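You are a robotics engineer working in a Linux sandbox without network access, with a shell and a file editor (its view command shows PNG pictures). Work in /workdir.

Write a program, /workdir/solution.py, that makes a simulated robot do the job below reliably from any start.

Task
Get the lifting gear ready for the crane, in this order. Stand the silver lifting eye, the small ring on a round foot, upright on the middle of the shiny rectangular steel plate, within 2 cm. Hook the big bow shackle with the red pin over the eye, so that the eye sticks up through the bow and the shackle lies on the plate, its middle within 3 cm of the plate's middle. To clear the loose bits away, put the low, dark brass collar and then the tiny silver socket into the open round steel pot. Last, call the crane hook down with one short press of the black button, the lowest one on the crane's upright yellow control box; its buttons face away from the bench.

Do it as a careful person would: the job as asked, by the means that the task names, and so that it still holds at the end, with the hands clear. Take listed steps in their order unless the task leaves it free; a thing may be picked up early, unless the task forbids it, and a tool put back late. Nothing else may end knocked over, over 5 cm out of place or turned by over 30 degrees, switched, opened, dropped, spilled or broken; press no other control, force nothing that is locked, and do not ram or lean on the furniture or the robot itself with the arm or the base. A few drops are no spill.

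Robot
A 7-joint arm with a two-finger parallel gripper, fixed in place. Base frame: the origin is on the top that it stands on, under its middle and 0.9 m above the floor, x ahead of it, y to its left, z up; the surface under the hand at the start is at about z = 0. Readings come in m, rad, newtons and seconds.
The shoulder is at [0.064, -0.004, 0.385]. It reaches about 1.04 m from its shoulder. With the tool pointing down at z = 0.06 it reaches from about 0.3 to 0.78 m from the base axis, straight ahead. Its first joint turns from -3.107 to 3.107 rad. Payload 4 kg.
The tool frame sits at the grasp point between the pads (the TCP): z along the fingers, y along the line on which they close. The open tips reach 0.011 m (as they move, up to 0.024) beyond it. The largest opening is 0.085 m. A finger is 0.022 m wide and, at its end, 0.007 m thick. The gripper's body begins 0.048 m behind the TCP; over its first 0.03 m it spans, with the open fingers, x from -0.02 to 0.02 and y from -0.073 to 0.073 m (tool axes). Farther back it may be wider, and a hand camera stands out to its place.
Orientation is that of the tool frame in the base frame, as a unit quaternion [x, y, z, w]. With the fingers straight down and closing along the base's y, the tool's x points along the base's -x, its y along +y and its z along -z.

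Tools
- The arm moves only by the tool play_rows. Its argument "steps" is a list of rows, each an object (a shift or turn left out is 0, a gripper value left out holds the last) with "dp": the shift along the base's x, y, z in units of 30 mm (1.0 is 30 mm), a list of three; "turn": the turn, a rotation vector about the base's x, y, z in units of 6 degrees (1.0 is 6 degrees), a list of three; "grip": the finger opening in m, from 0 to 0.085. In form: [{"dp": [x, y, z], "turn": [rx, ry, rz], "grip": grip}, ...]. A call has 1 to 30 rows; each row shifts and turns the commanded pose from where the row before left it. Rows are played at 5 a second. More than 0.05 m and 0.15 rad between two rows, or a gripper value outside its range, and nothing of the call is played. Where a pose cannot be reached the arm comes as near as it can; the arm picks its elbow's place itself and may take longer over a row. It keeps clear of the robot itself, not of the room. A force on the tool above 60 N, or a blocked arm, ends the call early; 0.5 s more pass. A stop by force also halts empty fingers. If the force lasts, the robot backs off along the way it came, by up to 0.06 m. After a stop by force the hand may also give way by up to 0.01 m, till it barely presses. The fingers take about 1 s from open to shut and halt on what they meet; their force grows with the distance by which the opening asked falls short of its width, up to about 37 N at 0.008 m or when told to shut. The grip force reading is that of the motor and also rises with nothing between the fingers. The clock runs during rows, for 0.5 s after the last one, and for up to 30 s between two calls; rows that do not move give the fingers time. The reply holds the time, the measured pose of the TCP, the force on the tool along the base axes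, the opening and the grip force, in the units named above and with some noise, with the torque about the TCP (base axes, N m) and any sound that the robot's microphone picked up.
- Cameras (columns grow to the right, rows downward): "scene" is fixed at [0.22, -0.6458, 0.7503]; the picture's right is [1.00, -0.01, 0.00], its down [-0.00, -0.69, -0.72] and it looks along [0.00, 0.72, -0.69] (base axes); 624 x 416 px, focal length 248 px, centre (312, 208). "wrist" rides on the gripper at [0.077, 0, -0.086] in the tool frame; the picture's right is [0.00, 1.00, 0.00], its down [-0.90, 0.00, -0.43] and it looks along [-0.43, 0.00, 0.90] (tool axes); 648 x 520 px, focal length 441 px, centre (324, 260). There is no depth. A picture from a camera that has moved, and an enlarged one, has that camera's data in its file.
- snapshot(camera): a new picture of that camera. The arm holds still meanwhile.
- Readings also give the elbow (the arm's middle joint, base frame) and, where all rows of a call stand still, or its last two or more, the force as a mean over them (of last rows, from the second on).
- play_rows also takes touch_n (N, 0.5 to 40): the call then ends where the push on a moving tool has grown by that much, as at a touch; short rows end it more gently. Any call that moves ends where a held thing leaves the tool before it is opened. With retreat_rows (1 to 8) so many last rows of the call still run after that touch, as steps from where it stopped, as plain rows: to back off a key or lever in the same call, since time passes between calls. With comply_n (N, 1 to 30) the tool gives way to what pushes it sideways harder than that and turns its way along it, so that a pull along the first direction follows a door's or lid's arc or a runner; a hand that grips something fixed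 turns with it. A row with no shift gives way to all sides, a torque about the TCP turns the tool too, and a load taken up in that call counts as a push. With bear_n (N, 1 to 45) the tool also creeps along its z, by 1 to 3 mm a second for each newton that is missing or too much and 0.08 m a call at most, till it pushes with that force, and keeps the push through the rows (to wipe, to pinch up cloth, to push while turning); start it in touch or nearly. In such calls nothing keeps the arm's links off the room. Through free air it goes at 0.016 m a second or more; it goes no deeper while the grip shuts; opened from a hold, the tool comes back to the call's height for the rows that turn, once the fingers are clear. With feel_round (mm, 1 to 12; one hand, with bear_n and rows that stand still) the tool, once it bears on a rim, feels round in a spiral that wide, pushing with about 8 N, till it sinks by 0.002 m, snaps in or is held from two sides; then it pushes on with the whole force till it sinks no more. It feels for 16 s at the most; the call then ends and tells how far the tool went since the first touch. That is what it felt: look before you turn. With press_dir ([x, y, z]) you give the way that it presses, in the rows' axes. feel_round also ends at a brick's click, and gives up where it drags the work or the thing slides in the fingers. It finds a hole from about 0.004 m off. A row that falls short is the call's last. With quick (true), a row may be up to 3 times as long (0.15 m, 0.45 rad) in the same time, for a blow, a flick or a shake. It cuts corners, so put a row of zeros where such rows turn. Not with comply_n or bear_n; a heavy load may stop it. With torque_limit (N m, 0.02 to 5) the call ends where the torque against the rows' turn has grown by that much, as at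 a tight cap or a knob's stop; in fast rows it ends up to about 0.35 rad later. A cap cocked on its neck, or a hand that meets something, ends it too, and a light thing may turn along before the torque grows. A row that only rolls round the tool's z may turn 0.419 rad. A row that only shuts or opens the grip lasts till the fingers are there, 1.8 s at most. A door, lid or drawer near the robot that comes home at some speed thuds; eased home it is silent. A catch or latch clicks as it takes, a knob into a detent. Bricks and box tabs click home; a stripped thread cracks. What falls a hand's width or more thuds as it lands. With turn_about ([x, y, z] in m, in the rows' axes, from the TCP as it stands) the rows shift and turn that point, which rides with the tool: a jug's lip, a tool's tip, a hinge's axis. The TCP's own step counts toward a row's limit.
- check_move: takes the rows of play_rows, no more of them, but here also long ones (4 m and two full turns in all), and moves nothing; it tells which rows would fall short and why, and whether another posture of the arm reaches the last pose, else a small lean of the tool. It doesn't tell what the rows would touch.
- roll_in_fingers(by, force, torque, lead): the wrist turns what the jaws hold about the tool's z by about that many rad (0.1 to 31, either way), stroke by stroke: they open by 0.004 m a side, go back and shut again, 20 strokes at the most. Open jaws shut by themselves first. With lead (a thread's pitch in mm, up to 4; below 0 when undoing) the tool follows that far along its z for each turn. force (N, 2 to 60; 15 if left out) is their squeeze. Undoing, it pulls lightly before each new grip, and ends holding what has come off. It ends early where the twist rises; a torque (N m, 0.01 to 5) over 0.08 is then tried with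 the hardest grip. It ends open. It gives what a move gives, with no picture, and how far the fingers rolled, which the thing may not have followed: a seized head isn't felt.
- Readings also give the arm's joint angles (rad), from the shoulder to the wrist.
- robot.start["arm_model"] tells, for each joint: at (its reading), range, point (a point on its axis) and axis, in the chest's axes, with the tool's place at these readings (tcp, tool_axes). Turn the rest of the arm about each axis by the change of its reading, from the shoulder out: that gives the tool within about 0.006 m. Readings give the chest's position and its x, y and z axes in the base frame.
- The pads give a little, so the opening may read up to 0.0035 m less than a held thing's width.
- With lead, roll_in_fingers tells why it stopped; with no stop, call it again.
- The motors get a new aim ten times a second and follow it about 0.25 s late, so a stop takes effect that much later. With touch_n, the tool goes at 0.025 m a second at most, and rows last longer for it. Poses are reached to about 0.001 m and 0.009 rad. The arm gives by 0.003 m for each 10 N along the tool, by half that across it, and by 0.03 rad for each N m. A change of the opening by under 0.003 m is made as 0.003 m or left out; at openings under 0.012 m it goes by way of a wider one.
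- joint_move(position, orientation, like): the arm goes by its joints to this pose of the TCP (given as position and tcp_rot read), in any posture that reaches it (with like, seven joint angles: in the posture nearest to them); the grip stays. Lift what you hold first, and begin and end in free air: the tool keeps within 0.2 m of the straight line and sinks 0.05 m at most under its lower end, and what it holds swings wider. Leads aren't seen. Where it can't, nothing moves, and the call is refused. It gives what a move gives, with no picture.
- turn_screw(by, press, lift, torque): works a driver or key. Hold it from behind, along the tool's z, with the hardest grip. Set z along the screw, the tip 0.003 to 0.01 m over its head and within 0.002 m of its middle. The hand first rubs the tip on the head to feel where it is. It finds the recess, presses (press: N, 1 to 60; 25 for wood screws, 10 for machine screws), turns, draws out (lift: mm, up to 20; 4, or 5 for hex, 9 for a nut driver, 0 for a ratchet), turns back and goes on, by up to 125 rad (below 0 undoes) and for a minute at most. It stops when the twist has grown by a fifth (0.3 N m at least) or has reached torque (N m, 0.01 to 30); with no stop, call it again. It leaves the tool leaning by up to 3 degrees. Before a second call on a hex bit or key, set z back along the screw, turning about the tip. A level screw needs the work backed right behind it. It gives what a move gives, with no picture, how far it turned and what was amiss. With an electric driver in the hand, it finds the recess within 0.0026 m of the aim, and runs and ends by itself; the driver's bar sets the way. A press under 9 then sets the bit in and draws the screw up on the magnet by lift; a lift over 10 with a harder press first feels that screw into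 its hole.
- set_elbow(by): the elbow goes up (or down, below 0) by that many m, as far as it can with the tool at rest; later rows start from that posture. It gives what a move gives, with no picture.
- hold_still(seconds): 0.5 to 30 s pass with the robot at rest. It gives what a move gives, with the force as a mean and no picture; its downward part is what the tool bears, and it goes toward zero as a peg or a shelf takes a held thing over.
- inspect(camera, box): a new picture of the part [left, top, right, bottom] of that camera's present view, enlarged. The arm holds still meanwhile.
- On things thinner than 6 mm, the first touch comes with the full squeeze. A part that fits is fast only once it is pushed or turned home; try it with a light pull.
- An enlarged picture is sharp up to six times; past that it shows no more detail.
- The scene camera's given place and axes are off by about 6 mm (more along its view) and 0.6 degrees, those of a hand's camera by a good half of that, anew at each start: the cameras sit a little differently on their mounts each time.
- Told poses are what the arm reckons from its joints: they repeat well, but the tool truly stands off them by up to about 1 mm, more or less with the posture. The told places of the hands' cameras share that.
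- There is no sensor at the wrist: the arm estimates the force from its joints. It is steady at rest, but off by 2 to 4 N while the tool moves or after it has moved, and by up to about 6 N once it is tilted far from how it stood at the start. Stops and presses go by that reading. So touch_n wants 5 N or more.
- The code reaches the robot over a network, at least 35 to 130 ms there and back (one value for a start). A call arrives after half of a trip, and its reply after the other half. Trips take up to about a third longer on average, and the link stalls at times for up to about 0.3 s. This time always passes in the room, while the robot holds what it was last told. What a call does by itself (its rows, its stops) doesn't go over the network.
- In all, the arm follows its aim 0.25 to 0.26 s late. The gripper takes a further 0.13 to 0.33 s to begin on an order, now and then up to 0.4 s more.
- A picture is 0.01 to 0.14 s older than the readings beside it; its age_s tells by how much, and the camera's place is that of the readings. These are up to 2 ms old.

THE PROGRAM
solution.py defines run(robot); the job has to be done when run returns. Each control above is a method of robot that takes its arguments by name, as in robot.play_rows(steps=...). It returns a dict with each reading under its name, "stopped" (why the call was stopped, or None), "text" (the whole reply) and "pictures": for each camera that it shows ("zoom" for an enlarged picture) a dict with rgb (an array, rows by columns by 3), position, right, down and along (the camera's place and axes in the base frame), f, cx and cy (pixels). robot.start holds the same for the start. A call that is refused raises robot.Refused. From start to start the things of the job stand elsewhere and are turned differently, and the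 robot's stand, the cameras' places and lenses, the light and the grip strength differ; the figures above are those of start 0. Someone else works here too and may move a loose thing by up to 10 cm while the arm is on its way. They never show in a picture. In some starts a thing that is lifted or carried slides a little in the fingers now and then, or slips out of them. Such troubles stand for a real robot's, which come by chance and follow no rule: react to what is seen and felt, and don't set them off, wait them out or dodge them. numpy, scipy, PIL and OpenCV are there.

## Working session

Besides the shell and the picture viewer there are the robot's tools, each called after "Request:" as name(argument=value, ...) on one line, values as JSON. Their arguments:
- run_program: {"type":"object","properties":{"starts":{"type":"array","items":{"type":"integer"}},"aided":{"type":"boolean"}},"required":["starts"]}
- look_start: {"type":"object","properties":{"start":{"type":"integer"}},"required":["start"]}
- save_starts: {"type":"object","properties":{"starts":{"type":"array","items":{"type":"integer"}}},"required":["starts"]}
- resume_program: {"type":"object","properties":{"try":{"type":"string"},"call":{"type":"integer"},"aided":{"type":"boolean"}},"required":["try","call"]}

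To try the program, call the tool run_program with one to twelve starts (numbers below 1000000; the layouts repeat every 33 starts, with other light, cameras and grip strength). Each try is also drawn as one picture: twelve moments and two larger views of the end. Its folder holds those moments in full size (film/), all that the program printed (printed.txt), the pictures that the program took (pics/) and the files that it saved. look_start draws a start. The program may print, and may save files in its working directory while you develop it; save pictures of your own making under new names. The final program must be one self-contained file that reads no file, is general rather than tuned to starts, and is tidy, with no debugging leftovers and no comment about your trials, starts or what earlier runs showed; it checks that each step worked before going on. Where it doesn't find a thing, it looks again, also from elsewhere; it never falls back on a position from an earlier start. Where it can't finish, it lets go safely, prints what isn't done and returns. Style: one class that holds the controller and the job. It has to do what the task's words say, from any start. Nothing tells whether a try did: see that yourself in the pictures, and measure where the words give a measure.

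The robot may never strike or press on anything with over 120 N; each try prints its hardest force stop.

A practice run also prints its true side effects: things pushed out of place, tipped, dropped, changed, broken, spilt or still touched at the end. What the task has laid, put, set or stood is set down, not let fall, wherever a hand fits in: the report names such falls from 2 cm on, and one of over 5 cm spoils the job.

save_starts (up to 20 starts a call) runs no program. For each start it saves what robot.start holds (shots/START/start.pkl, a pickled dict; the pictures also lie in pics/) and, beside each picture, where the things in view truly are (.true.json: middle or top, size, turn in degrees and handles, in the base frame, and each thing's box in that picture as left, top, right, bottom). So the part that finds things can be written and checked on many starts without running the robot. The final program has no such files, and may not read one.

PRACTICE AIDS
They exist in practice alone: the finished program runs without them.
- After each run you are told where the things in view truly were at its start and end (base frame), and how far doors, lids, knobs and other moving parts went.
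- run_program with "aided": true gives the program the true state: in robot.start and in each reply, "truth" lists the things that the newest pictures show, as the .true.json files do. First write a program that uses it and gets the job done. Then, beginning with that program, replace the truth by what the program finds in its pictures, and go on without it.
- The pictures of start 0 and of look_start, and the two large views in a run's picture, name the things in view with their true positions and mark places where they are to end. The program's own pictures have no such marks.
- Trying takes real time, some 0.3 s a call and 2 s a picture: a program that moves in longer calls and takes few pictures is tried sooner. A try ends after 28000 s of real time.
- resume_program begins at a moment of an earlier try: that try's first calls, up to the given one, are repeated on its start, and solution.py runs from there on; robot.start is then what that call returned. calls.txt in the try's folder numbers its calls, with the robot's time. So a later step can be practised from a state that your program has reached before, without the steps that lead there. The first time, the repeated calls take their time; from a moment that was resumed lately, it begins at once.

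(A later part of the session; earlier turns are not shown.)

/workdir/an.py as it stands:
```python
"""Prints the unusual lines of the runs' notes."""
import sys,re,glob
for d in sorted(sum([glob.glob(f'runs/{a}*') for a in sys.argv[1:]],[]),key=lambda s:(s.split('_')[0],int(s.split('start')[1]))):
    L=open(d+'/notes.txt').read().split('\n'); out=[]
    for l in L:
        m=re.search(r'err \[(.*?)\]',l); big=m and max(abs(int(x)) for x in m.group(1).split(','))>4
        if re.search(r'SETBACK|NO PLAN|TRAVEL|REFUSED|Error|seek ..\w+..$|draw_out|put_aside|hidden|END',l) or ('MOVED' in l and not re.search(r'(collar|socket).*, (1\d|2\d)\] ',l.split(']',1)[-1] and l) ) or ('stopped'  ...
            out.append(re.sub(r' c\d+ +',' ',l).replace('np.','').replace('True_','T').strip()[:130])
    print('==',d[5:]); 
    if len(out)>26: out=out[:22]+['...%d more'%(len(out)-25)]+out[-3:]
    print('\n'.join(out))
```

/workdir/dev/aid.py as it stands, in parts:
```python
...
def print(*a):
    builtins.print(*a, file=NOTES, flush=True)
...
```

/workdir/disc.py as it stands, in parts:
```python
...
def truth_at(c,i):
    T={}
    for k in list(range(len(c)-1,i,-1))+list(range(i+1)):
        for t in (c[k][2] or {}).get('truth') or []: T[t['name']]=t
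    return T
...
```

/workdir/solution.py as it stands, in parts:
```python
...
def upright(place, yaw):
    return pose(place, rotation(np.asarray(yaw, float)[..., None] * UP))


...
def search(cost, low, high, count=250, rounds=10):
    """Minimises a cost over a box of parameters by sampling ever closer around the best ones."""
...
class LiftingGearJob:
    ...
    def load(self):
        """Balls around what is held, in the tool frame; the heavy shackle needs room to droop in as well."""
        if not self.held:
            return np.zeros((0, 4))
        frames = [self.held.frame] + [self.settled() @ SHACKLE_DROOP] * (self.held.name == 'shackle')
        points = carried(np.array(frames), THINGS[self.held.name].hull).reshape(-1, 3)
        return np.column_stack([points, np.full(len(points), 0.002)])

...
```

View /workdir/view/m.png

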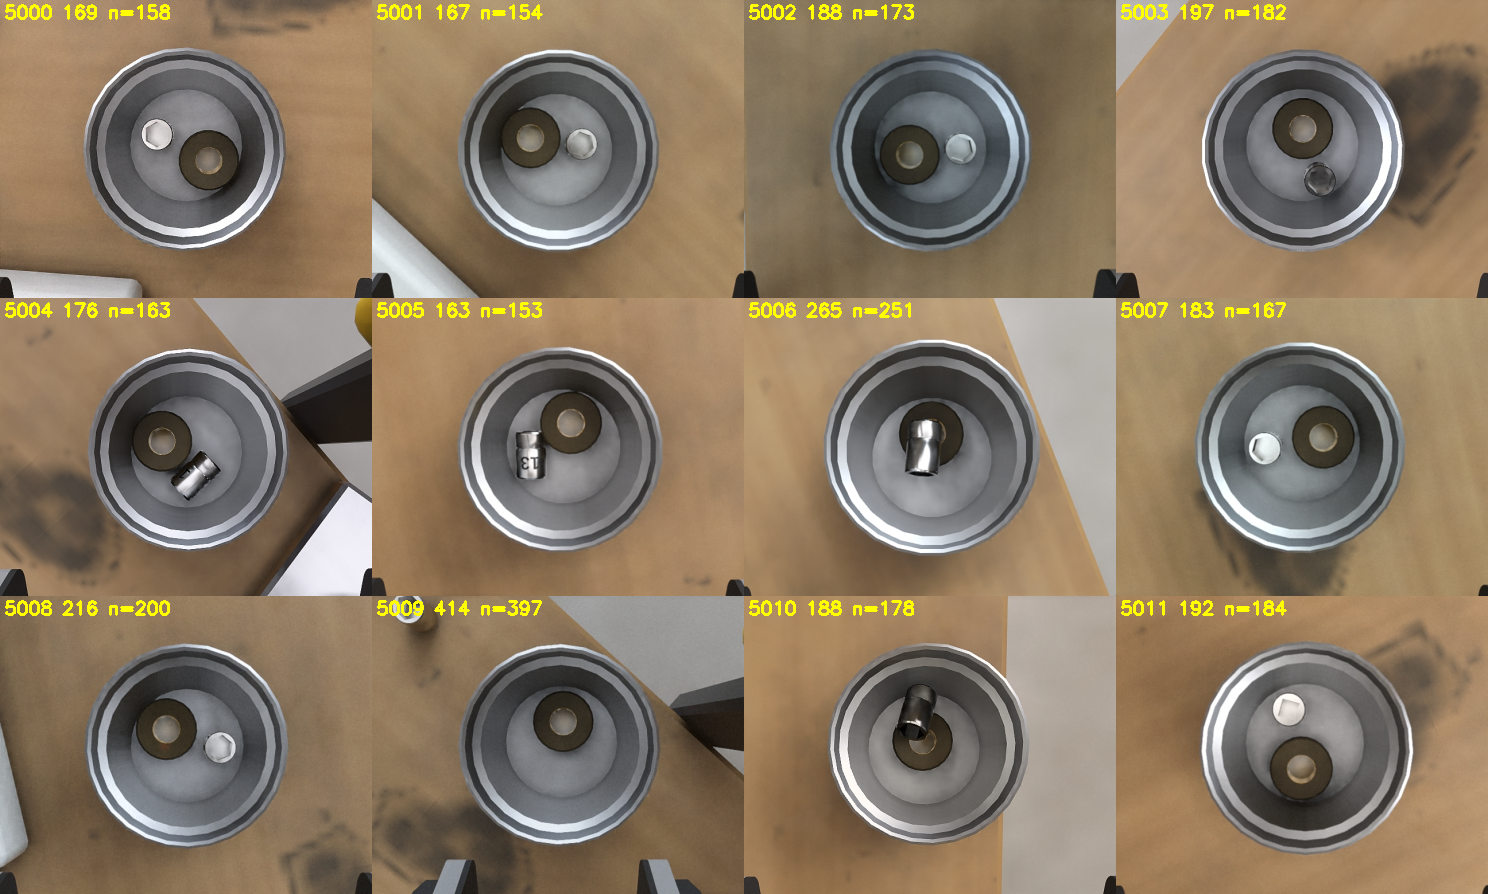

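Request:
run_program(starts=[3308,3329,3323,3324,3322,3306,3326,3321,3331,3330,3309,3303], aided=true)

```text
start 3308: the program ran to its end; ended at 270 s after 170 calls; force stops 0; side effects: none; picture: runs/031_start3308/film.png
truly, at the start (base frame, m): lifting eye middle [0.486, -0.027, 0.031], turned -46.0 degrees; jig plate middle [0.326, -0.274, 0.01], turned -173.0 degrees; big bow shackle middle [0.315, 0.025, 0.014], turned -90.0 degrees; brass collar middle [0.517, 0.07, 0.01], turned -26.0 degrees; oil pot middle [0.891, -0.219, 0.04], turned 81.0 degrees; socket middle [0.473, -0.266, 0.014], turned -164.0 degrees; crane hoist down button middle [0.558, -0.444, 0.16], slid to -0.0 (shut 0.0, open 0.005); crane emergency stop middle [0.558, -0.47, 0.31], slid to 0.0 (shut 0.0, open 0.012); crane hoist up button middle [0.558, -0.444, 0.23], slid to -0.0 (shut 0.0, open 0.005)
truly, at the end (base frame, m): lifting eye middle [0.331, -0.275, 0.051], turned -170.0 degrees; jig plate middle [0.326, -0.274, 0.01], turned -173.0 degrees; big bow shackle middle [0.34, -0.273, 0.035], turned -172.0 degrees; oil pot middle [0.899, -0.213, 0.04], turned 79.0 degrees; crane hoist down button middle [0.558, -0.444, 0.16], slid to -0.0 (shut 0.0, open 0.005); crane hoist up button middle [0.558, -0.444, 0.23], slid to -0.0 (shut 0.0, open 0.005); crane emergency stop middle [0.558, -0.47, 0.31], slid to 0.0 (shut 0.0, open 0.012)
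truly, parts that move: crane hoist down button slides from 0 (shut) to 5 (open) mm: -0 at the start, -0 to -0 on the way, -0 at the end; crane emergency stop slides from 0 (shut) to 12 (open) mm: 0 at the start, 0 to 0 on the way, 0 at the end; crane hoist up button slides from 0 (shut) to 5 (open) mm: -0 at the start, -0 to -0 on the way, -0 at the end; dot marker mark button slides from 0 (shut) to 5 (open) mm: -0 at the start, -0 to -0 on the way, -0 at the end; dot marker stylus slides from 0 (shut) to 58 (open) mm: 0 at the start, 0 to 0 on the way, 0 at the end; dot marker power switch turns from 0 (shut) to 90 (open) degrees: 0 at the start, 0 to 0 on the way, 0 at the end; main bench gauge drawer slides from 0 (shut) to 400 (open) mm: 0 at the start, 0 to 0 on the way, 0 at the end

start 3329: the program ran to its end; ended at 218 s after 153 calls; force stops 0; side effects: none; picture: runs/031_start3329/film.png
truly, at the start (base frame, m): lifting eye middle [0.496, 0.054, 0.031], turned -132.0 degrees; jig plate middle [0.196, -0.256, 0.01], turned 17.0 degrees; big bow shackle middle [0.434, -0.171, 0.014], turned -90.0 degrees; brass collar middle [0.536, 0.142, 0.01], turned 95.0 degrees; oil pot middle [0.637, -0.161, 0.04], turned 20.0 degrees; socket middle [0.668, -0.298, 0.014], turned -66.0 degrees; crane hoist down button middle [0.508, -0.444, 0.16], slid to -0.0 (shut 0.0, open 0.005); crane hoist up button middle [0.508, -0.444, 0.23], slid to -0.0 (shut 0.0, open 0.005); crane emergency stop middle [0.508, -0.47, 0.31], slid to 0.0 (shut 0.0, open 0.012)
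truly, at the end (base frame, m): lifting eye middle [0.197, -0.256, 0.051], turned -163.0 degrees; jig plate middle [0.196, -0.256, 0.01], turned 17.0 degrees; big bow shackle middle [0.209, -0.252, 0.034], turned -163.0 degrees; oil pot middle [0.637, -0.162, 0.04], turned 19.0 degrees; crane hoist down button middle [0.508, -0.444, 0.16], slid to -0.0 (shut 0.0, open 0.005); crane hoist up button middle [0.508, -0.444, 0.23], slid to -0.0 (shut 0.0, open 0.005); crane emergency stop middle [0.508, -0.47, 0.31], slid to 0.0 (shut 0.0, open 0.012)
truly, parts that move: crane hoist down button slides from 0 (shut) to 5 (open) mm: -0 at the start, -0 to -0 on the way, -0 at the end; crane hoist up button slides from 0 (shut) to 5 (open) mm: -0 at the start, -0 to -0 on the way, -0 at the end; crane emergency stop slides from 0 (shut) to 12 (open) mm: 0 at the start, 0 to 0 on the way, 0 at the end; dot marker mark button slides from 0 (shut) to 5 (open) mm: -0 at the start, -0 to -0 on the way, -0 at the end; dot marker stylus slides from 0 (shut) to 58 (open) mm: 0 at the start, 0 to 0 on the way, 0 at the end; dot marker power switch turns from 0 (shut) to 90 (open) degrees: 0 at the start, 0 to 0 on the way, 0 at the end; main bench gauge drawer slides from 0 (shut) to 400 (open) mm: 0 at the start, 0 to 0 on the way, 0 at the end

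start 3323: the program ran to its end; ended at 263 s after 165 calls; force stops 0; side effects: none; picture: runs/031_start3323/film.png
truly, at the start (base frame, m): lifting eye middle [0.542, -0.129, 0.031], turned 13.0 degrees; jig plate middle [0.379, -0.281, 0.01], turned -49.0 degrees; big bow shackle middle [0.342, 0.008, 0.014], turned -90.0 degrees; brass collar middle [0.708, -0.342, 0.01], turned -67.0 degrees; oil pot middle [0.842, -0.329, 0.04], turned -80.0 degrees; socket middle [0.56, -0.22, 0.014], turned 134.0 degrees; crane hoist down button middle [0.558, -0.494, 0.16], slid to -0.0 (shut 0.0, open 0.005); micrometer middle [0.546, 0.094, 0.008], turned -3.0 degrees; dot marker stylus middle [0.83, 0.07, 0.174], slid to 0.0 (shut 0.0, open 0.058); dot marker mark button middle [0.745, 0.005, 0.059], slid to -0.0 (shut 0.0, open 0.005); paste tin middle [0.57, 0.28, 0.035], turned -3.0 degrees
truly, at the end (base frame, m): lifting eye middle [0.379, -0.282, 0.051], turned -49.0 degrees; jig plate middle [0.379, -0.281, 0.01], turned -49.0 degrees; big bow shackle middle [0.371, -0.273, 0.034], turned -49.0 degrees; oil pot middle [0.841, -0.329, 0.04], turned -81.0 degrees; crane hoist down button middle [0.558, -0.494, 0.16], slid to -0.0 (shut 0.0, open 0.005); crane hoist up button middle [0.558, -0.494, 0.23], slid to -0.0 (shut 0.0, open 0.005); crane emergency stop middle [0.558, -0.52, 0.31], slid to 0.0 (shut 0.0, open 0.012)
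truly, parts that move: crane hoist down button slides from 0 (shut) to 5 (open) mm: -0 at the start, -0 to -0 on the way, -0 at the end; dot marker stylus slides from 0 (shut) to 58 (open) mm: 0 at the start, 0 to 0 on the way, 0 at the end; dot marker mark button slides from 0 (shut) to 5 (open) mm: -0 at the start, -0 to -0 on the way, -0 at the end; crane emergency stop slides from 0 (shut) to 12 (open) mm: 0 at the start, 0 to 0 on the way, 0 at the end; crane hoist up button slides from 0 (shut) to 5 (open) mm: -0 at the start, -0 to -0 on the way, -0 at the end; dot marker power switch turns from 0 (shut) to 90 (open) degrees: 0 at the start, 0 to 0 on the way, 0 at the end; main bench gauge drawer slides from 0 (shut) to 400 (open) mm: 0 at the start, 0 to 0 on the way, 0 at the end

start 3324: the program ran to its end; ended at 254 s after 167 calls; force stops 0; side effects: none; picture: runs/031_start3324/film.png
truly, at the start (base frame, m): lifting eye middle [0.455, 0.007, 0.031], turned 39.0 degrees; jig plate middle [0.369, -0.264, 0.01], turned 117.0 degrees; big bow shackle middle [0.32, 0.0, 0.014], turned -90.0 degrees; brass collar middle [0.645, 0.087, 0.01], turned -38.0 degrees; oil pot middle [0.687, -0.266, 0.04], turned -139.0 degrees; socket middle [0.816, -0.291, 0.014], turned -72.0 degrees; crane hoist down button middle [0.558, -0.494, 0.16], slid to -0.0 (shut 0.0, open 0.005); dot marker stylus middle [0.83, 0.07, 0.174], slid to 0.0 (shut 0.0, open 0.058); micrometer middle [0.498, 0.135, 0.008], turned -3.0 degrees; dot marker mark button middle [0.745, 0.005, 0.059], slid to -0.0 (shut 0.0, open 0.005); paste tin middle [0.57, 0.28, 0.035], turned -3.0 degrees
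truly, at the end (base frame, m): lifting eye middle [0.368, -0.262, 0.051], turned -63.0 degrees; jig plate middle [0.369, -0.264, 0.01], turned 117.0 degrees; big bow shackle middle [0.363, -0.252, 0.034], turned -63.0 degrees; brass collar middle [0.692, -0.278, 0.016], turned 35.0 degrees; oil pot middle [0.686, -0.266, 0.04], turned -139.0 degrees; socket middle [0.688, -0.252, 0.02], turned -98.0 degrees; crane hoist down button middle [0.558, -0.494, 0.16], slid to -0.0 (shut 0.0, open 0.005); crane hoist up button middle [0.558, -0.494, 0.23], slid to -0.0 (shut 0.0, open 0.005); crane emergency stop middle [0.558, -0.52, 0.31], slid to 0.0 (shut 0.0, open 0.012)
truly, parts that move: crane hoist down button slides from 0 (shut) to 5 (open) mm: -0 at the start, -0 to -0 on the way, -0 at the end; dot marker stylus slides from 0 (shut) to 58 (open) mm: 0 at the start, 0 to 0 on the way, 0 at the end; dot marker mark button slides from 0 (shut) to 5 (open) mm: -0 at the start, -0 to -0 on the way, -0 at the end; crane emergency stop slides from 0 (shut) to 12 (open) mm: 0 at the start, 0 to 0 on the way, 0 at the end; crane hoist up button slides from 0 (shut) to 5 (open) mm: -0 at the start, -0 to -0 on the way, -0 at the end; dot marker power switch turns from 0 (shut) to 90 (open) degrees: 0 at the start, 0 to 0 on the way, 0 at the end; main bench gauge drawer slides from 0 (shut) to 400 (open) mm: 0 at the start, 0 to 0 on the way, 0 at the end

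start 3322: the program ran to its end; ended at 246 s after 164 calls; force stops 0; side effects: none; picture: runs/031_start3322/film.png
truly, at the start (base frame, m): lifting eye middle [0.523, -0.056, 0.031], turned 156.0 degrees; jig plate middle [0.37, -0.2, 0.01], turned 160.0 degrees; big bow shackle middle [0.317, -0.001, 0.014], turned -90.0 degrees; brass collar middle [0.753, -0.079, 0.01], turned -76.0 degrees; oil pot middle [0.818, -0.242, 0.04], turned 175.0 degrees; socket middle [0.804, -0.143, 0.014], turned 96.0 degrees; crane hoist down button middle [0.558, -0.494, 0.16], slid to -0.0 (shut 0.0, open 0.005); micrometer middle [0.498, 0.158, 0.008], turned -3.0 degrees
truly, at the end (base frame, m): lifting eye middle [0.37, -0.198, 0.051], turned -21.0 degrees; jig plate middle [0.37, -0.2, 0.01], turned 160.0 degrees; big bow shackle middle [0.383, -0.204, 0.034], turned 160.0 degrees; oil pot middle [0.82, -0.244, 0.04], turned 176.0 degrees; crane hoist down button middle [0.558, -0.494, 0.16], slid to -0.0 (shut 0.0, open 0.005); crane hoist up button middle [0.558, -0.494, 0.23], slid to -0.0 (shut 0.0, open 0.005); crane emergency stop middle [0.558, -0.52, 0.31], slid to 0.0 (shut 0.0, open 0.012)
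truly, parts that move: crane hoist down button slides from 0 (shut) to 5 (open) mm: -0 at the start, -0 to -0 on the way, -0 at the end; dot marker mark button slides from 0 (shut) to 5 (open) mm: -0 at the start, -0 to -0 on the way, -0 at the end; dot marker stylus slides from 0 (shut) to 58 (open) mm: 0 at the start, 0 to 0 on the way, 0 at the end; crane emergency stop slides from 0 (shut) to 12 (open) mm: 0 at the start, 0 to 0 on the way, 0 at the end; crane hoist up button slides from 0 (shut) to 5 (open) mm: -0 at the start, -0 to -0 on the way, -0 at the end; dot marker power switch turns from 0 (shut) to 90 (open) degrees: 0 at the start, 0 to 0 on the way, 0 at the end; main bench gauge drawer slides from 0 (shut) to 400 (open) mm: 0 at the start, 0 to 0 on the way, 0 at the end; demagnetiser power switch turns from 0 (shut) to 90 (open) degrees: 90 at the start, 90 to 90 on the way, 90 at the end

start 3306: the program ran to its end; ended at 308 s after 192 calls; force stops 0; side effects: none; picture: runs/031_start3306/film.png
truly, at the start (base frame, m): lifting eye middle [0.456, -0.227, 0.031], turned -23.0 degrees; jig plate middle [0.327, -0.342, 0.01], turned 3.0 degrees; big bow shackle middle [0.355, -0.067, 0.014], turned -135.0 degrees; brass collar middle [0.569, -0.293, 0.01], turned 53.0 degrees; oil pot middle [0.553, -0.652, 0.04], turned 147.0 degrees; socket middle [0.151, -0.293, 0.014], turned 26.0 degrees; crane hoist down button middle [0.187, -0.531, 0.16], slid to -0.0 (shut 0.0, open 0.005); crane emergency stop middle [0.169, -0.55, 0.31], slid to 0.0 (shut 0.0, open 0.012); crane hoist up button middle [0.187, -0.531, 0.23], slid to -0.0 (shut 0.0, open 0.005)
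truly, at the end (base frame, m): lifting eye middle [0.326, -0.342, 0.051], turned -178.0 degrees; jig plate middle [0.327, -0.342, 0.01], turned 3.0 degrees; big bow shackle middle [0.34, -0.342, 0.034], turned -178.0 degrees; oil pot middle [0.554, -0.655, 0.04], turned 146.0 degrees; crane hoist down button middle [0.187, -0.531, 0.16], slid to -0.0 (shut 0.0, open 0.005); crane hoist up button middle [0.187, -0.531, 0.23], slid to -0.0 (shut 0.0, open 0.005); crane emergency stop middle [0.169, -0.55, 0.31], slid to 0.0 (shut 0.0, open 0.012)
truly, parts that move: crane hoist down button slides from 0 (shut) to 5 (open) mm: -0 at the start, -0 to -0 on the way, -0 at the end; crane emergency stop slides from 0 (shut) to 12 (open) mm: 0 at the start, 0 to 0 on the way, 0 at the end; crane hoist up button slides from 0 (shut) to 5 (open) mm: -0 at the start, -0 to -0 on the way, -0 at the end; dot marker mark button slides from 0 (shut) to 5 (open) mm: -0 at the start, -0 to -0 on the way, -0 at the end; dot marker stylus slides from 0 (shut) to 58 (open) mm: 0 at the start, 0 to 0 on the way, 0 at the end; dot marker power switch turns from 0 (shut) to 90 (open) degrees: 0 at the start, 0 to 0 on the way, 0 at the end; main bench gauge drawer slides from 0 (shut) to 400 (open) mm: 0 at the start, 0 to 0 on the way, 0 at the end

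start 3326: the program ran to its end; ended at 262 s after 157 calls; force stops 0; side effects: none; picture: runs/031_start3326/film.png
truly, at the start (base frame, m): lifting eye middle [0.33, -0.336, 0.031], turned -73.0 degrees; jig plate middle [0.015, -0.418, 0.01], turned 132.0 degrees; big bow shackle middle [0.1, -0.244, 0.014], turned -135.0 degrees; brass collar middle [0.253, -0.563, 0.01], turned -135.0 degrees; oil pot middle [0.274, -0.677, 0.04], turned 73.0 degrees; socket middle [0.356, -0.761, 0.014], turned 70.0 degrees; micrometer middle [0.458, -0.255, 0.008], turned -48.0 degrees; dot marker mark button middle [0.601, -0.523, 0.059], slid to -0.0 (shut 0.0, open 0.005); dot marker stylus middle [0.707, -0.537, 0.174], slid to 0.0 (shut 0.0, open 0.058); paste tin middle [0.672, -0.205, 0.035], turned -48.0 degrees
truly, at the end (base frame, m): lifting eye middle [0.016, -0.419, 0.051], turned -48.0 degrees; jig plate middle [0.015, -0.418, 0.01], turned 132.0 degrees; big bow shackle middle [0.023, -0.428, 0.035], turned 132.0 degrees; brass collar middle [0.271, -0.692, 0.016], turned 64.0 degrees; oil pot middle [0.275, -0.676, 0.04], turned 73.0 degrees; socket middle [0.281, -0.659, 0.014], turned 174.0 degrees; crane hoist up button middle [0.117, -0.743, 0.23], slid to -0.0 (shut 0.0, open 0.005); crane emergency stop middle [0.098, -0.762, 0.31], slid to 0.0 (shut 0.0, open 0.012)
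truly, parts that move: dot marker mark button slides from 0 (shut) to 5 (open) mm: -0 at the start, -0 to -0 on the way, -0 at the end; dot marker stylus slides from 0 (shut) to 58 (open) mm: 0 at the start, 0 to 0 on the way, 0 at the end; crane emergency stop slides from 0 (shut) to 12 (open) mm: 0 at the start, 0 to 0 on the way, 0 at the end; dot marker power switch turns from 0 (shut) to 90 (open) degrees: 0 at the start, 0 to 0 on the way, 0 at the end; crane hoist down button slides from 0 (shut) to 5 (open) mm: -0 at the start, -0 to -0 on the way, -0 at the end; crane hoist up button slides from 0 (shut) to 5 (open) mm: -0 at the start, -0 to -0 on the way, -0 at the end

start 3321: the program ran to its end; ended at 264 s after 186 calls; force stops 0; side effects: none; picture: runs/031_start3321/film.png
truly, at the start (base frame, m): lifting eye middle [0.554, -0.003, 0.031], turned 163.0 degrees; jig plate middle [0.427, -0.263, 0.01], turned 103.0 degrees; big bow shackle middle [0.422, 0.192, 0.014], turned -90.0 degrees; brass collar middle [0.553, -0.091, 0.01], turned 8.0 degrees; oil pot middle [0.598, -0.28, 0.04], turned -170.0 degrees; socket middle [0.887, -0.246, 0.014], turned -66.0 degrees; crane hoist down button middle [0.558, -0.444, 0.16], slid to -0.0 (shut 0.0, open 0.005); micrometer middle [0.564, 0.144, 0.008], turned -3.0 degrees; paste tin middle [0.57, 0.33, 0.035], turned -3.0 degrees; dot marker stylus middle [0.83, 0.12, 0.174], slid to 0.0 (shut 0.0, open 0.058); dot marker mark button middle [0.745, 0.055, 0.059], slid to -0.0 (shut 0.0, open 0.005); wire brush middle [0.25, 0.35, 0.02], turned 0.0 degrees
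truly, at the end (base frame, m): lifting eye middle [0.426, -0.263, 0.051], turned 103.0 degrees; jig plate middle [0.427, -0.263, 0.01], turned 103.0 degrees; big bow shackle middle [0.423, -0.251, 0.034], turned -76.0 degrees; oil pot middle [0.598, -0.28, 0.04], turned -170.0 degrees; crane hoist down button middle [0.558, -0.444, 0.16], slid to -0.0 (shut 0.0, open 0.005); crane hoist up button middle [0.558, -0.444, 0.23], slid to -0.0 (shut 0.0, open 0.005); crane emergency stop middle [0.558, -0.47, 0.31], slid to 0.0 (shut 0.0, open 0.012)
truly, parts that move: crane hoist down button slides from 0 (shut) to 5 (open) mm: -0 at the start, -0 to -0 on the way, -0 at the end; dot marker stylus slides from 0 (shut) to 58 (open) mm: 0 at the start, 0 to 0 on the way, 0 at the end; dot marker mark button slides from 0 (shut) to 5 (open) mm: -0 at the start, -0 to -0 on the way, -0 at the end; crane emergency stop slides from 0 (shut) to 12 (open) mm: 0 at the start, 0 to 0 on the way, 0 at the end; crane hoist up button slides from 0 (shut) to 5 (open) mm: -0 at the start, -0 to -0 on the way, -0 at the end; dot marker power switch turns from 0 (shut) to 90 (open) degrees: 0 at the start, 0 to 0 on the way, 0 at the end; main bench gauge drawer slides from 0 (shut) to 400 (open) mm: 0 at the start, 0 to 0 on the way, 0 at the end

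start 3331: the program ran to its end; ended at 257 s after 162 calls; force stops 0; side effects: none; picture: runs/031_start3331/film.png
truly, at the start (base frame, m): lifting eye middle [0.312, -0.449, 0.031], turned -148.0 degrees; jig plate middle [0.157, -0.543, 0.01], turned -39.0 degrees; big bow shackle middle [0.097, -0.232, 0.014], turned -135.0 degrees; brass collar middle [0.467, -0.544, 0.01], turned 81.0 degrees; oil pot middle [0.598, -0.692, 0.04], turned 24.0 degrees; socket middle [0.314, -0.762, 0.014], turned 131.0 degrees; micrometer middle [0.437, -0.338, 0.008], turned -48.0 degrees; crane emergency stop middle [0.098, -0.762, 0.31], slid to 0.0 (shut 0.0, open 0.012)
truly, at the end (base frame, m): lifting eye middle [0.158, -0.544, 0.051], turned 141.0 degrees; jig plate middle [0.157, -0.543, 0.01], turned -39.0 degrees; big bow shackle middle [0.149, -0.537, 0.035], turned -39.0 degrees; oil pot middle [0.6, -0.693, 0.04], turned 26.0 degrees; crane hoist up button middle [0.117, -0.743, 0.23], slid to -0.0 (shut 0.0, open 0.005); crane emergency stop middle [0.098, -0.762, 0.31], slid to 0.0 (shut 0.0, open 0.012)
truly, parts that move: crane emergency stop slides from 0 (shut) to 12 (open) mm: 0 at the start, 0 to 0 on the way, 0 at the end; dot marker stylus slides from 0 (shut) to 58 (open) mm: 0 at the start, 0 to 0 on the way, 0 at the end; dot marker power switch turns from 0 (shut) to 90 (open) degrees: 0 at the start, 0 to 0 on the way, 0 at the end; dot marker mark button slides from 0 (shut) to 5 (open) mm: -0 at the start, -0 to -0 on the way, -0 at the end; demagnetiser power switch turns from 0 (shut) to 90 (open) degrees: 90 at the start, 90 to 90 on the way, 90 at the end; crane hoist down button slides from 0 (shut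) to 5 (open) mm: -0 at the start, -0 to -0 on the way, -0 at the end; crane hoist up button slides from 0 (shut) to 5 (open) mm: -0 at the start, -0 to -0 on the way, -0 at the end

start 3330: the program ran to its end; ended at 244 s after 156 calls; force stops 0; side effects: none; picture: runs/031_start3330/film.png
truly, at the start (base frame, m): lifting eye middle [0.05, 0.639, 0.031], turned -180.0 degrees; jig plate middle [0.339, 0.318, 0.01], turned -81.0 degrees; big bow shackle middle [0.079, 0.399, 0.014], turned 0.0 degrees; brass collar middle [0.092, 0.769, 0.01], turned -115.0 degrees; oil pot middle [0.221, 0.751, 0.04], turned -54.0 degrees; socket middle [0.148, 0.525, 0.014], turned -152.0 degrees; paste tin middle [-0.28, 0.57, 0.035], turned 87.0 degrees; micrometer middle [-0.094, 0.607, 0.008], turned 87.0 degrees; wire brush middle [-0.3, 0.25, 0.02], turned 90.0 degrees
truly, at the end (base frame, m): lifting eye middle [0.34, 0.318, 0.051], turned 99.0 degrees; jig plate middle [0.339, 0.318, 0.01], turned -81.0 degrees; big bow shackle middle [0.338, 0.332, 0.034], turned -81.0 degrees; oil pot middle [0.225, 0.757, 0.04], turned -53.0 degrees; crane hoist down button middle [0.493, 0.558, 0.16], slid to -0.0 (shut 0.0, open 0.005); crane hoist up button middle [0.493, 0.558, 0.23], slid to -0.0 (shut 0.0, open 0.005); crane emergency stop middle [0.519, 0.558, 0.31], slid to 0.0 (shut 0.0, open 0.012)
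truly, parts that move: crane hoist down button slides from 0 (shut) to 5 (open) mm: -0 at the start, -0 to -0 on the way, -0 at the end; crane emergency stop slides from 0 (shut) to 12 (open) mm: 0 at the start, 0 to 0 on the way, 0 at the end; crane hoist up button slides from 0 (shut) to 5 (open) mm: -0 at the start, -0 to -0 on the way, -0 at the end; dot marker power switch turns from 0 (shut) to 90 (open) degrees: 0 at the start, 0 to 0 on the way, 0 at the end; dot marker mark button slides from 0 (shut) to 5 (open) mm: -0 at the start, -0 to -0 on the way, -0 at the end

start 3309: the program ran to its end; ended at 249 s after 156 calls; force stops 0; side effects: none; picture: runs/031_start3309/film.png
truly, at the start (base frame, m): lifting eye middle [0.519, -0.113, 0.031], turned -163.0 degrees; jig plate middle [0.19, -0.201, 0.01], turned 88.0 degrees; big bow shackle middle [0.372, -0.038, 0.014], turned -90.0 degrees; brass collar middle [0.596, 0.081, 0.01], turned 108.0 degrees; oil pot middle [0.693, -0.223, 0.04], turned -142.0 degrees; socket middle [0.815, -0.264, 0.014], turned 20.0 degrees; crane hoist down button middle [0.558, -0.494, 0.16], slid to -0.0 (shut 0.0, open 0.005); crane emergency stop middle [0.558, -0.52, 0.31], slid to 0.0 (shut 0.0, open 0.012); crane hoist up button middle [0.558, -0.494, 0.23], slid to -0.0 (shut 0.0, open 0.005)
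truly, at the end (base frame, m): lifting eye middle [0.193, -0.184, 0.051], turned 84.0 degrees; jig plate middle [0.19, -0.201, 0.01], turned 88.0 degrees; big bow shackle middle [0.193, -0.18, 0.038], turned -95.0 degrees; brass collar middle [0.7, -0.235, 0.016], turned 140.0 degrees; oil pot middle [0.692, -0.221, 0.04], turned -142.0 degrees; socket middle [0.686, -0.203, 0.02], turned 2.0 degrees; crane hoist down button middle [0.558, -0.494, 0.16], slid to -0.0 (shut 0.0, open 0.005); crane hoist up button middle [0.558, -0.494, 0.23], slid to -0.0 (shut 0.0, open 0.005); crane emergency stop middle [0.558, -0.52, 0.31], slid to 0.0 (shut 0.0, open 0.012)
truly, parts that move: crane hoist down button slides from 0 (shut) to 5 (open) mm: -0 at the start, -0 to -0 on the way, -0 at the end; crane emergency stop slides from 0 (shut) to 12 (open) mm: 0 at the start, 0 to 0 on the way, 0 at the end; crane hoist up button slides from 0 (shut) to 5 (open) mm: -0 at the start, -0 to -0 on the way, -0 at the end; dot marker mark button slides from 0 (shut) to 5 (open) mm: -0 at the start, -0 to -0 on the way, -0 at the end; dot marker stylus slides from 0 (shut) to 58 (open) mm: 0 at the start, 0 to 0 on the way, 0 at the end; dot marker power switch turns from 0 (shut) to 90 (open) degrees: 0 at the start, 0 to 0 on the way, 0 at the end; main bench gauge drawer slides from 0 (shut) to 400 (open) mm: 0 at the start, 0 to 0 on the way, 0 at the end; main bench drill drawer slides from 0 (shut) to 400 (open) mm: 0 at the start, 0 to 0 on the way, 0 at the end

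start 3303: the program ran to its end; ended at 259 s after 155 calls; force stops 0; side effects: none; picture: runs/031_start3303/film.png
truly, at the start (base frame, m): lifting eye middle [0.56, -0.05, 0.031], turned -109.0 degrees; jig plate middle [0.309, -0.257, 0.01], turned 1.0 degrees; big bow shackle middle [0.402, -0.077, 0.014], turned -90.0 degrees; brass collar middle [0.659, 0.042, 0.01], turned 79.0 degrees; oil pot middle [0.859, -0.08, 0.04], turned -146.0 degrees; socket middle [0.66, -0.34, 0.014], turned -62.0 degrees; crane hoist down button middle [0.558, -0.494, 0.16], slid to -0.0 (shut 0.0, open 0.005); micrometer middle [0.498, 0.061, 0.008], turned -3.0 degrees; dot marker stylus middle [0.83, 0.07, 0.174], slid to 0.0 (shut 0.0, open 0.058); dot marker mark button middle [0.745, 0.005, 0.059], slid to -0.0 (shut 0.0, open 0.005)
truly, at the end (base frame, m): lifting eye middle [0.299, -0.256, 0.051], turned 10.0 degrees; jig plate middle [0.309, -0.257, 0.01], turned 1.0 degrees; big bow shackle middle [0.289, -0.258, 0.035], turned 5.0 degrees; oil pot middle [0.859, -0.08, 0.04], turned -147.0 degrees; crane hoist down button middle [0.558, -0.494, 0.16], slid to -0.0 (shut 0.0, open 0.005); crane hoist up button middle [0.558, -0.494, 0.23], slid to -0.0 (shut 0.0, open 0.005)
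truly, parts that move: crane hoist down button slides from 0 (shut) to 5 (open) mm: -0 at the start, -0 to -0 on the way, -0 at the end; dot marker stylus slides from 0 (shut) to 58 (open) mm: 0 at the start, 0 to 0 on the way, 0 at the end; dot marker mark button slides from 0 (shut) to 5 (open) mm: -0 at the start, -0 to -0 on the way, -0 at the end; crane emergency stop slides from 0 (shut) to 12 (open) mm: 0 at the start, 0 to 0 on the way, 0 at the end; crane hoist up button slides from 0 (shut) to 5 (open) mm: -0 at the start, -0 to -0 on the way, -0 at the end; dot marker power switch turns from 0 (shut) to 90 (open) degrees: 0 at the start, 0 to 0 on the way, 0 at the end; main bench gauge drawer slides from 0 (shut) to 400 (open) mm: 0 at the start, 0 to 0 on the way, 0 at the end
```

```bash
cd /workdir; python an.py 031 2>&1 | tail -40; for s in 3309 3303; do echo == $s; sed -n '/bring eye/,/put_in_pot/p' runs/031_start$s/notes.txt | head -40; done
```

```text
145 t233 seek ['socket']
192 t308 END [T, T, T, T, True, True]
== 031_start3308
117 t190 MOVED oil pot [891, -219, 40] [903, -216, 40] 80.0 0
170 t270 END [T, T, T, T, True, True]
== 031_start3309
6 t11 box scene True 0.62 [559, -487, 0] 0.8 err [1, 7, 0]
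41 t72 load eye  [1, -1, 53] err [0, 0, 5] yaw 0 tilt 1/2 op 0.0129
68 t112 confirm eye False 0.28/0.29/0.31/0.11/0.15/0.27/0.23/0.11/0.27   err [0, 1, 0] yaw 2 tilt 0/0
156 t249 END [T, T, T, T, True, True]
== 031_start3321
6 t8 box scene True 0.60 [569, -435, 0] 1.1 err [12, 9, 0]
32 t42 confirm socket False 0.54  leak 0.00 err [-1, 1, 0] yaw 0 tilt 0/0
173 t238 confirm socket False 0.53/0.50/0.47/0.23/0.38/0.40  leak 0.00 err [4, -4, -1] yaw 0 tilt 0/35
186 t264 END [T, T, T, T, True, True]
== 031_start3322
6 t7 box scene True 0.61 [551, -490, 0] 0.0 err [-7, 4, 0]
148 t215 confirm socket True 0.23/0.64   err [3, -9, -20] yaw 0 tilt 0/0
164 t246 END [T, T, T, T, True, True]
== 031_start3323
6 t10 box scene True 0.60 [569, -492, 0] 0.2 err [11, 2, 0]
83 t132 stopped stopped in row 10: the force on the tool changed b [-0.4, 0.1, -10.5]
165 t263 END [T, T, T, T, True, True]
== 031_start3324
31 t47 confirm socket False 0.55  leak 0.00 err [-1, 0, 0] yaw 0 tilt 0/0
167 t254 END [T, T, T, T, True, True]
== 031_start3326
136 t221 stopped stopped in row 14: the force on the tool changed b [0.6, -1.3, -0.5]
157 t261 END [T, T, T, T, True, True]
== 031_start3329
6 t5 box scene True 0.61 [513, -447, 0] -0.0 err [5, -3, 0]
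153 t218 END [T, T, T, T, True, True]
== 031_start3330
6 t10 box scene True 0.81 [497, 549, 0] 90.3 err [-9, -4, 0]
136 t209 stopped stopped in row 15: the force on the tool changed b [-0.6, 0.9, -0.4]
143 t221 confirm socket True 0.38/0.33/0.51/0.53/0.44/0.27/0.35   err [-2, 2, -14] yaw 0 tilt 21/28
156 t244 END [T, T, T, T, True, True]
== 031_start3331
6 t6 box scene False 0.36 [112, -733, 0] -44.6 err None
162 t256 END [T, T, T, T, True, True]
== 3309
 64 t106 c17 bring eye
 64 t106 c18   plan plan_setting [-0.02, 0.1, -0.01, 0.0]
 66 t112 c18   load shackle 0.60/0.54/0.47/0.39 [16, -1, 31] err [1, 4, -1] yaw -0 tilt 29/44 op 0.0748
 68 t112 c19   confirm eye False 0.28/0.29/0.31/0.11/0.15/0.27/0.23/0.11/0.27   err [0, 1, 0] yaw 2 tilt 0/0
 68 t112 c28 look_at eye
 71 t126 c29   confirm eye True 0.74/0.73   err [0, 0, 0] yaw 0 tilt 0/0
 74 t131 c30   load shackle 0.51/0.76/0.77/0.48 [21, -1, 28] err [0, 0, 1] yaw -1 tilt 31/36 op 0.0745
 76 t131 c31   confirm eye True 0.46/0.69/0.69/0.26/0.33/0.53/0.58/0.42/0.50   err [0, 1, 0] yaw -0 tilt 0/0
 79 t138 c31 stopped stopped in row 7: the force on the tool changed by [-0.7, 0.8, -8.5]
 79 t140 c31   lowered 2 [-0.7, 0.8, -8.5]
 79 t140 c31 let_go
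 81 t143 c31 look_at shackle eye plate
 83 t145 c31   confirm shackle True 0.75/0.75   err [0, 0, -4] yaw -0 tilt 0/2
 84 t145 c32   confirm eye True 0.55/0.79   err [0, 0, 0] yaw 0 tilt 0/0
 84 t145 c32   confirm plate True 0.92/0.92   err [1, 1, 0] yaw -0 tilt 0/0
 84 t145 c32 put_in_pot collar
== 3303
 63 t114 c22 bring eye
 63 t114 c23   plan plan_setting [-0.0, -0.0, -0.0, 1.53]
 65 t120 c23   load shackle 0.22/0.50/0.52/0.44 [20, -2, 34] err [1, 1, 0] yaw -1 tilt 26/41 op 0.0745
 67 t120 c24   confirm eye True 0.56/0.56/0.54/0.36/0.31/0.48/0.48/0.29/0.31   err [1, 2, 0] yaw -0 tilt 0/0
 69 t123 c24   load shackle 0.62/0.78/0.78/0.80 [24, -2, 32] err [2, 1, 0] yaw -1 tilt 25/31 op 0.0741
 71 t123 c25   confirm eye True 0.52/0.73   err [2, 1, 0] yaw -0 tilt 0/0
 74 t128 c25 stopped stopped in row 10: the force on the tool changed b [-1.3, 1.1, -9.4]
 74 t130 c25   lowered 3 [-1.3, 1.1, -9.4]
 74 t130 c25 let_go
 76 t133 c25 look_at shackle eye plate
 79 t135 c25   confirm shackle True 0.78/0.78   err [3, 2, -1] yaw 1 tilt 0/3
 80 t135 c25   confirm eye True 0.87/0.87   err [2, 1, 0] yaw -0 tilt 0/0
 80 t135 c25   confirm plate True 0.96/0.96   err [2, 1, 0] yaw -0 tilt 0/0
 80 t135 c25 put_in_pot collar
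```

```bash
cd /workdir; cat > droop.py <<'E'
import sys,glob,re,numpy as np,core as S,rl,disc
for d in sum([sorted(glob.glob('runs/'+a+'*')) for a in sys.argv[1:]],[]):
    try: L=open(d+'/notes.txt').read().split('\n'); d,c=rl.load(d)
    except Exception: continue
    for k,l in enumerate(L):
        if 'look_at shackle eye plate' in l and 'let_go' in L[k-1]:
            loads=[x for x in L[:k] if 'load shackle' in x]; m=re.search(r'(\[.*?\]) err (\[.*?\]) yaw \S+ tilt (\d+)/(\d+)',loads[-1])
            if not m or max(int(m.group(3)),int(m.group(4)))<8: continue
            i0=int(loads[-1].split()[0]); i1=int(L[k+1].split()[0])+1
            T0,T1=disc.truth_at(c,i0+1),disc.truth_at(c,i1)
            e0,e1,s1=(np.array(x['centre']) for x in (T0['lifting eye'],T1['lifting eye'],T1['big bow shackle']))
            R=S.upright([0,0,0],np.radians(T1['big bow shackle']['yaw']))[:3,:3]
            low=[x for x in L[:k] if 'lowered' in x][-1]
            print(d[5:],'held',m.group(1),'tilt',m.group(3),m.group(4),'eye moved',np.round((e1-e0)@R*1000)[:2],'shackle off',np.round(((s1-e0)@R+[0.013,0,0.017])*1000),low[low.index('lowered'):][:11],'n',sum('lowered' in x for x in L[L.index(loads[0]):k]))
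E
export OMP_NUM_THREADS=1; python droop.py 02 03; grep -n "ahead = \|SHACKLE_PIVOT =" runs/02[0-8]_*/solution.py | sed 's/_start[0-9]*//' | sed 's/:[0-9]*:/ /' | grep -v SHOULDER | sort | uniq
```

```text
020_start105 held [23, 0, 22] tilt 20 23 eye moved [0. 0.] shackle off [ 2. -1.  0.] lowered 2 [ n 1
020_start116 held [23, 0, 23] tilt 12 19 eye moved [-3. -0.] shackle off [-0. -1.  0.] lowered 2 [ n 1
020_start121 held [24, 0, 23] tilt 17 21 eye moved [-1. -0.] shackle off [ 0. -0.  0.] lowered 2 [ n 1
020_start122 held [25, 1, 22] tilt 14 19 eye moved [0. 0.] shackle off [1. 1. 0.] lowered 1 [ n 1
020_start125 held [24, -2, 23] tilt 18 21 eye moved [-1. -0.] shackle off [ 1. -0.  0.] lowered 3 [ n 1
021_start139 held [21, 0, 28] tilt 27 31 eye moved [-2. -0.] shackle off [-1.  1.  0.] lowered 1 [ n 2
021_start142 held [22, -1, 23] tilt 24 26 eye moved [-0. -1.] shackle off [-0. -1.  0.] lowered 4 [ n 1
021_start151 held [22, -1, 24] tilt 24 28 eye moved [0. 0.] shackle off [ 1. -1.  1.] lowered 3 [ n 1
022_start1998 held [23, 0, 23] tilt 22 25 eye moved [-1.  1.] shackle off [1. 0. 0.] lowered 3 [ n 1
022_start2000 held [17, 0, 28] tilt 22 29 eye moved [0. 0.] shackle off [-0. -1.  0.] lowered -1  n 1
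022_start2001 held [22, 0, 23] tilt 17 22 eye moved [-1.  0.] shackle off [ 1. -0.  0.] lowered 2 [ n 1
022_start2006 held [23, 0, 23] tilt 17 21 eye moved [-1.  1.] shackle off [2. 1. 0.] lowered 2 [ n 1
023_start2015 held [22, 0, 22] tilt 21 24 eye moved [0. 0.] shackle off [1. 0. 0.] lowered 2 [ n 1
023_start2022 held [24, -1, 23] tilt 19 23 eye moved [0. 0.] shackle off [1. 0. 0.] lowered 2 [ n 1
024_start2021 held [23, 0, 22] tilt 13 15 eye moved [0. 0.] shackle off [-1.  0.  0.] lowered 3 [ n 1
025_start2021 held [19, -2, 34] tilt 37 42 eye moved [-3.  0.] shackle off [-3.  0.  1.] lowered 3 [ n 2
025_start2021 held [23, -1, 21] tilt 18 22 eye moved [-1.  0.] shackle off [-0. -0.  0.] lowered 3 [ n 5
028_start2101 held [24, 0, 26] tilt 21 26 eye moved [-4. -0.] shackle off [-1.  0.  0.] lowered 3 [ n 1
028_start2104 held [23, 0, 23] tilt 19 22 eye moved [0. 0.] shackle off [-0.  1.  0.] lowered 2 [ n 1
028_start2105 held [25, 0, 24] tilt 14 18 eye moved [-4. -0.] shackle off [-0.  0.  1.] lowered 4 [ n 1
028_start2106 held [26, 0, 19] tilt 6 10 eye moved [0. 0.] shackle off [ 2. -1.  2.] lowered -1  n 1
028_start2107 held [23, -1, 22] tilt 19 22 eye moved [0. 0.] shackle off [ 0. -1.  0.] lowered 3 [ n 1
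031_start3303 held [24, -2, 32] tilt 25 31 eye moved [-3.  0.] shackle off [-0. -1.  1.] lowered 3 [ n 1
031_start3308 held [25, 0, 23] tilt 16 20 eye moved [-3.  0.] shackle off [ 1. -0.  1.] lowered 3 [ n 1
031_start3309 held [21, -1, 28] tilt 31 36 eye moved [-9.  0.] shackle off [-0. -0.  4.] lowered 2 [ n 1
031_start3324 held [22, 1, 22] tilt 17 21 eye moved [-1. -0.] shackle off [ 0. -0.  0.] lowered 3 [ n 1
runs/020/solution.py             ahead = (0.005 + 0.02 * droop) * (hands[-1] @ self.settled())[:3, 0]
runs/020/solution.py SHACKLE_PIVOT = np.array([0.011, 0.0, 0.004])
runs/021/solution.py             ahead = (0.005 + 0.02 * droop) * (hands[-1] @ self.settled())[:3, 0]
runs/021/solution.py SHACKLE_PIVOT = np.array([0.011, 0.0, 0.004])
runs/022/solution.py             ahead = (0.005 + 0.02 * droop) * (hands[-1] @ self.settled())[:3, 0]
runs/022/solution.py SHACKLE_PIVOT = np.array([0.011, 0.0, 0.004])
runs/023/solution.py             ahead = (0.005 + 0.02 * droop) * (hands[-1] @ self.settled())[:3, 0]
runs/023/solution.py SHACKLE_PIVOT = np.array([0.011, 0.0, 0.004])
runs/024/solution.py             ahead = (0.005 + 0.02 * droop) * (hands[-1] @ self.settled())[:3, 0]
runs/024/solution.py SHACKLE_PIVOT = np.array([0.011, 0.0, 0.004])
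runs/025/solution.py             ahead = (0.005 + 0.02 * droop) * (hands[-1] @ self.settled())[:3, 0]
runs/025/solution.py SHACKLE_PIVOT = np.array([0.011, 0.0, 0.004])
runs/026/solution.py             ahead = (0.005 + 0.02 * droop) * (hands[-1] @ self.settled())[:3, 0]
runs/026/solution.py SHACKLE_PIVOT = np.array([0.011, 0.0, 0.004])
runs/027/solution.py             ahead = (0.005 + 0.02 * droop) * (hands[-1] @ self.settled())[:3, 0]
runs/027/solution.py SHACKLE_PIVOT = np.array([0.011, 0.0, 0.004])
runs/028/solution.py             ahead = (0.005 + 0.02 * droop) * (hands[-1] @ self.settled())[:3, 0]
runs/028/solution.py SHACKLE_PIVOT = np.array([0.011, 0.0, 0.004])
```

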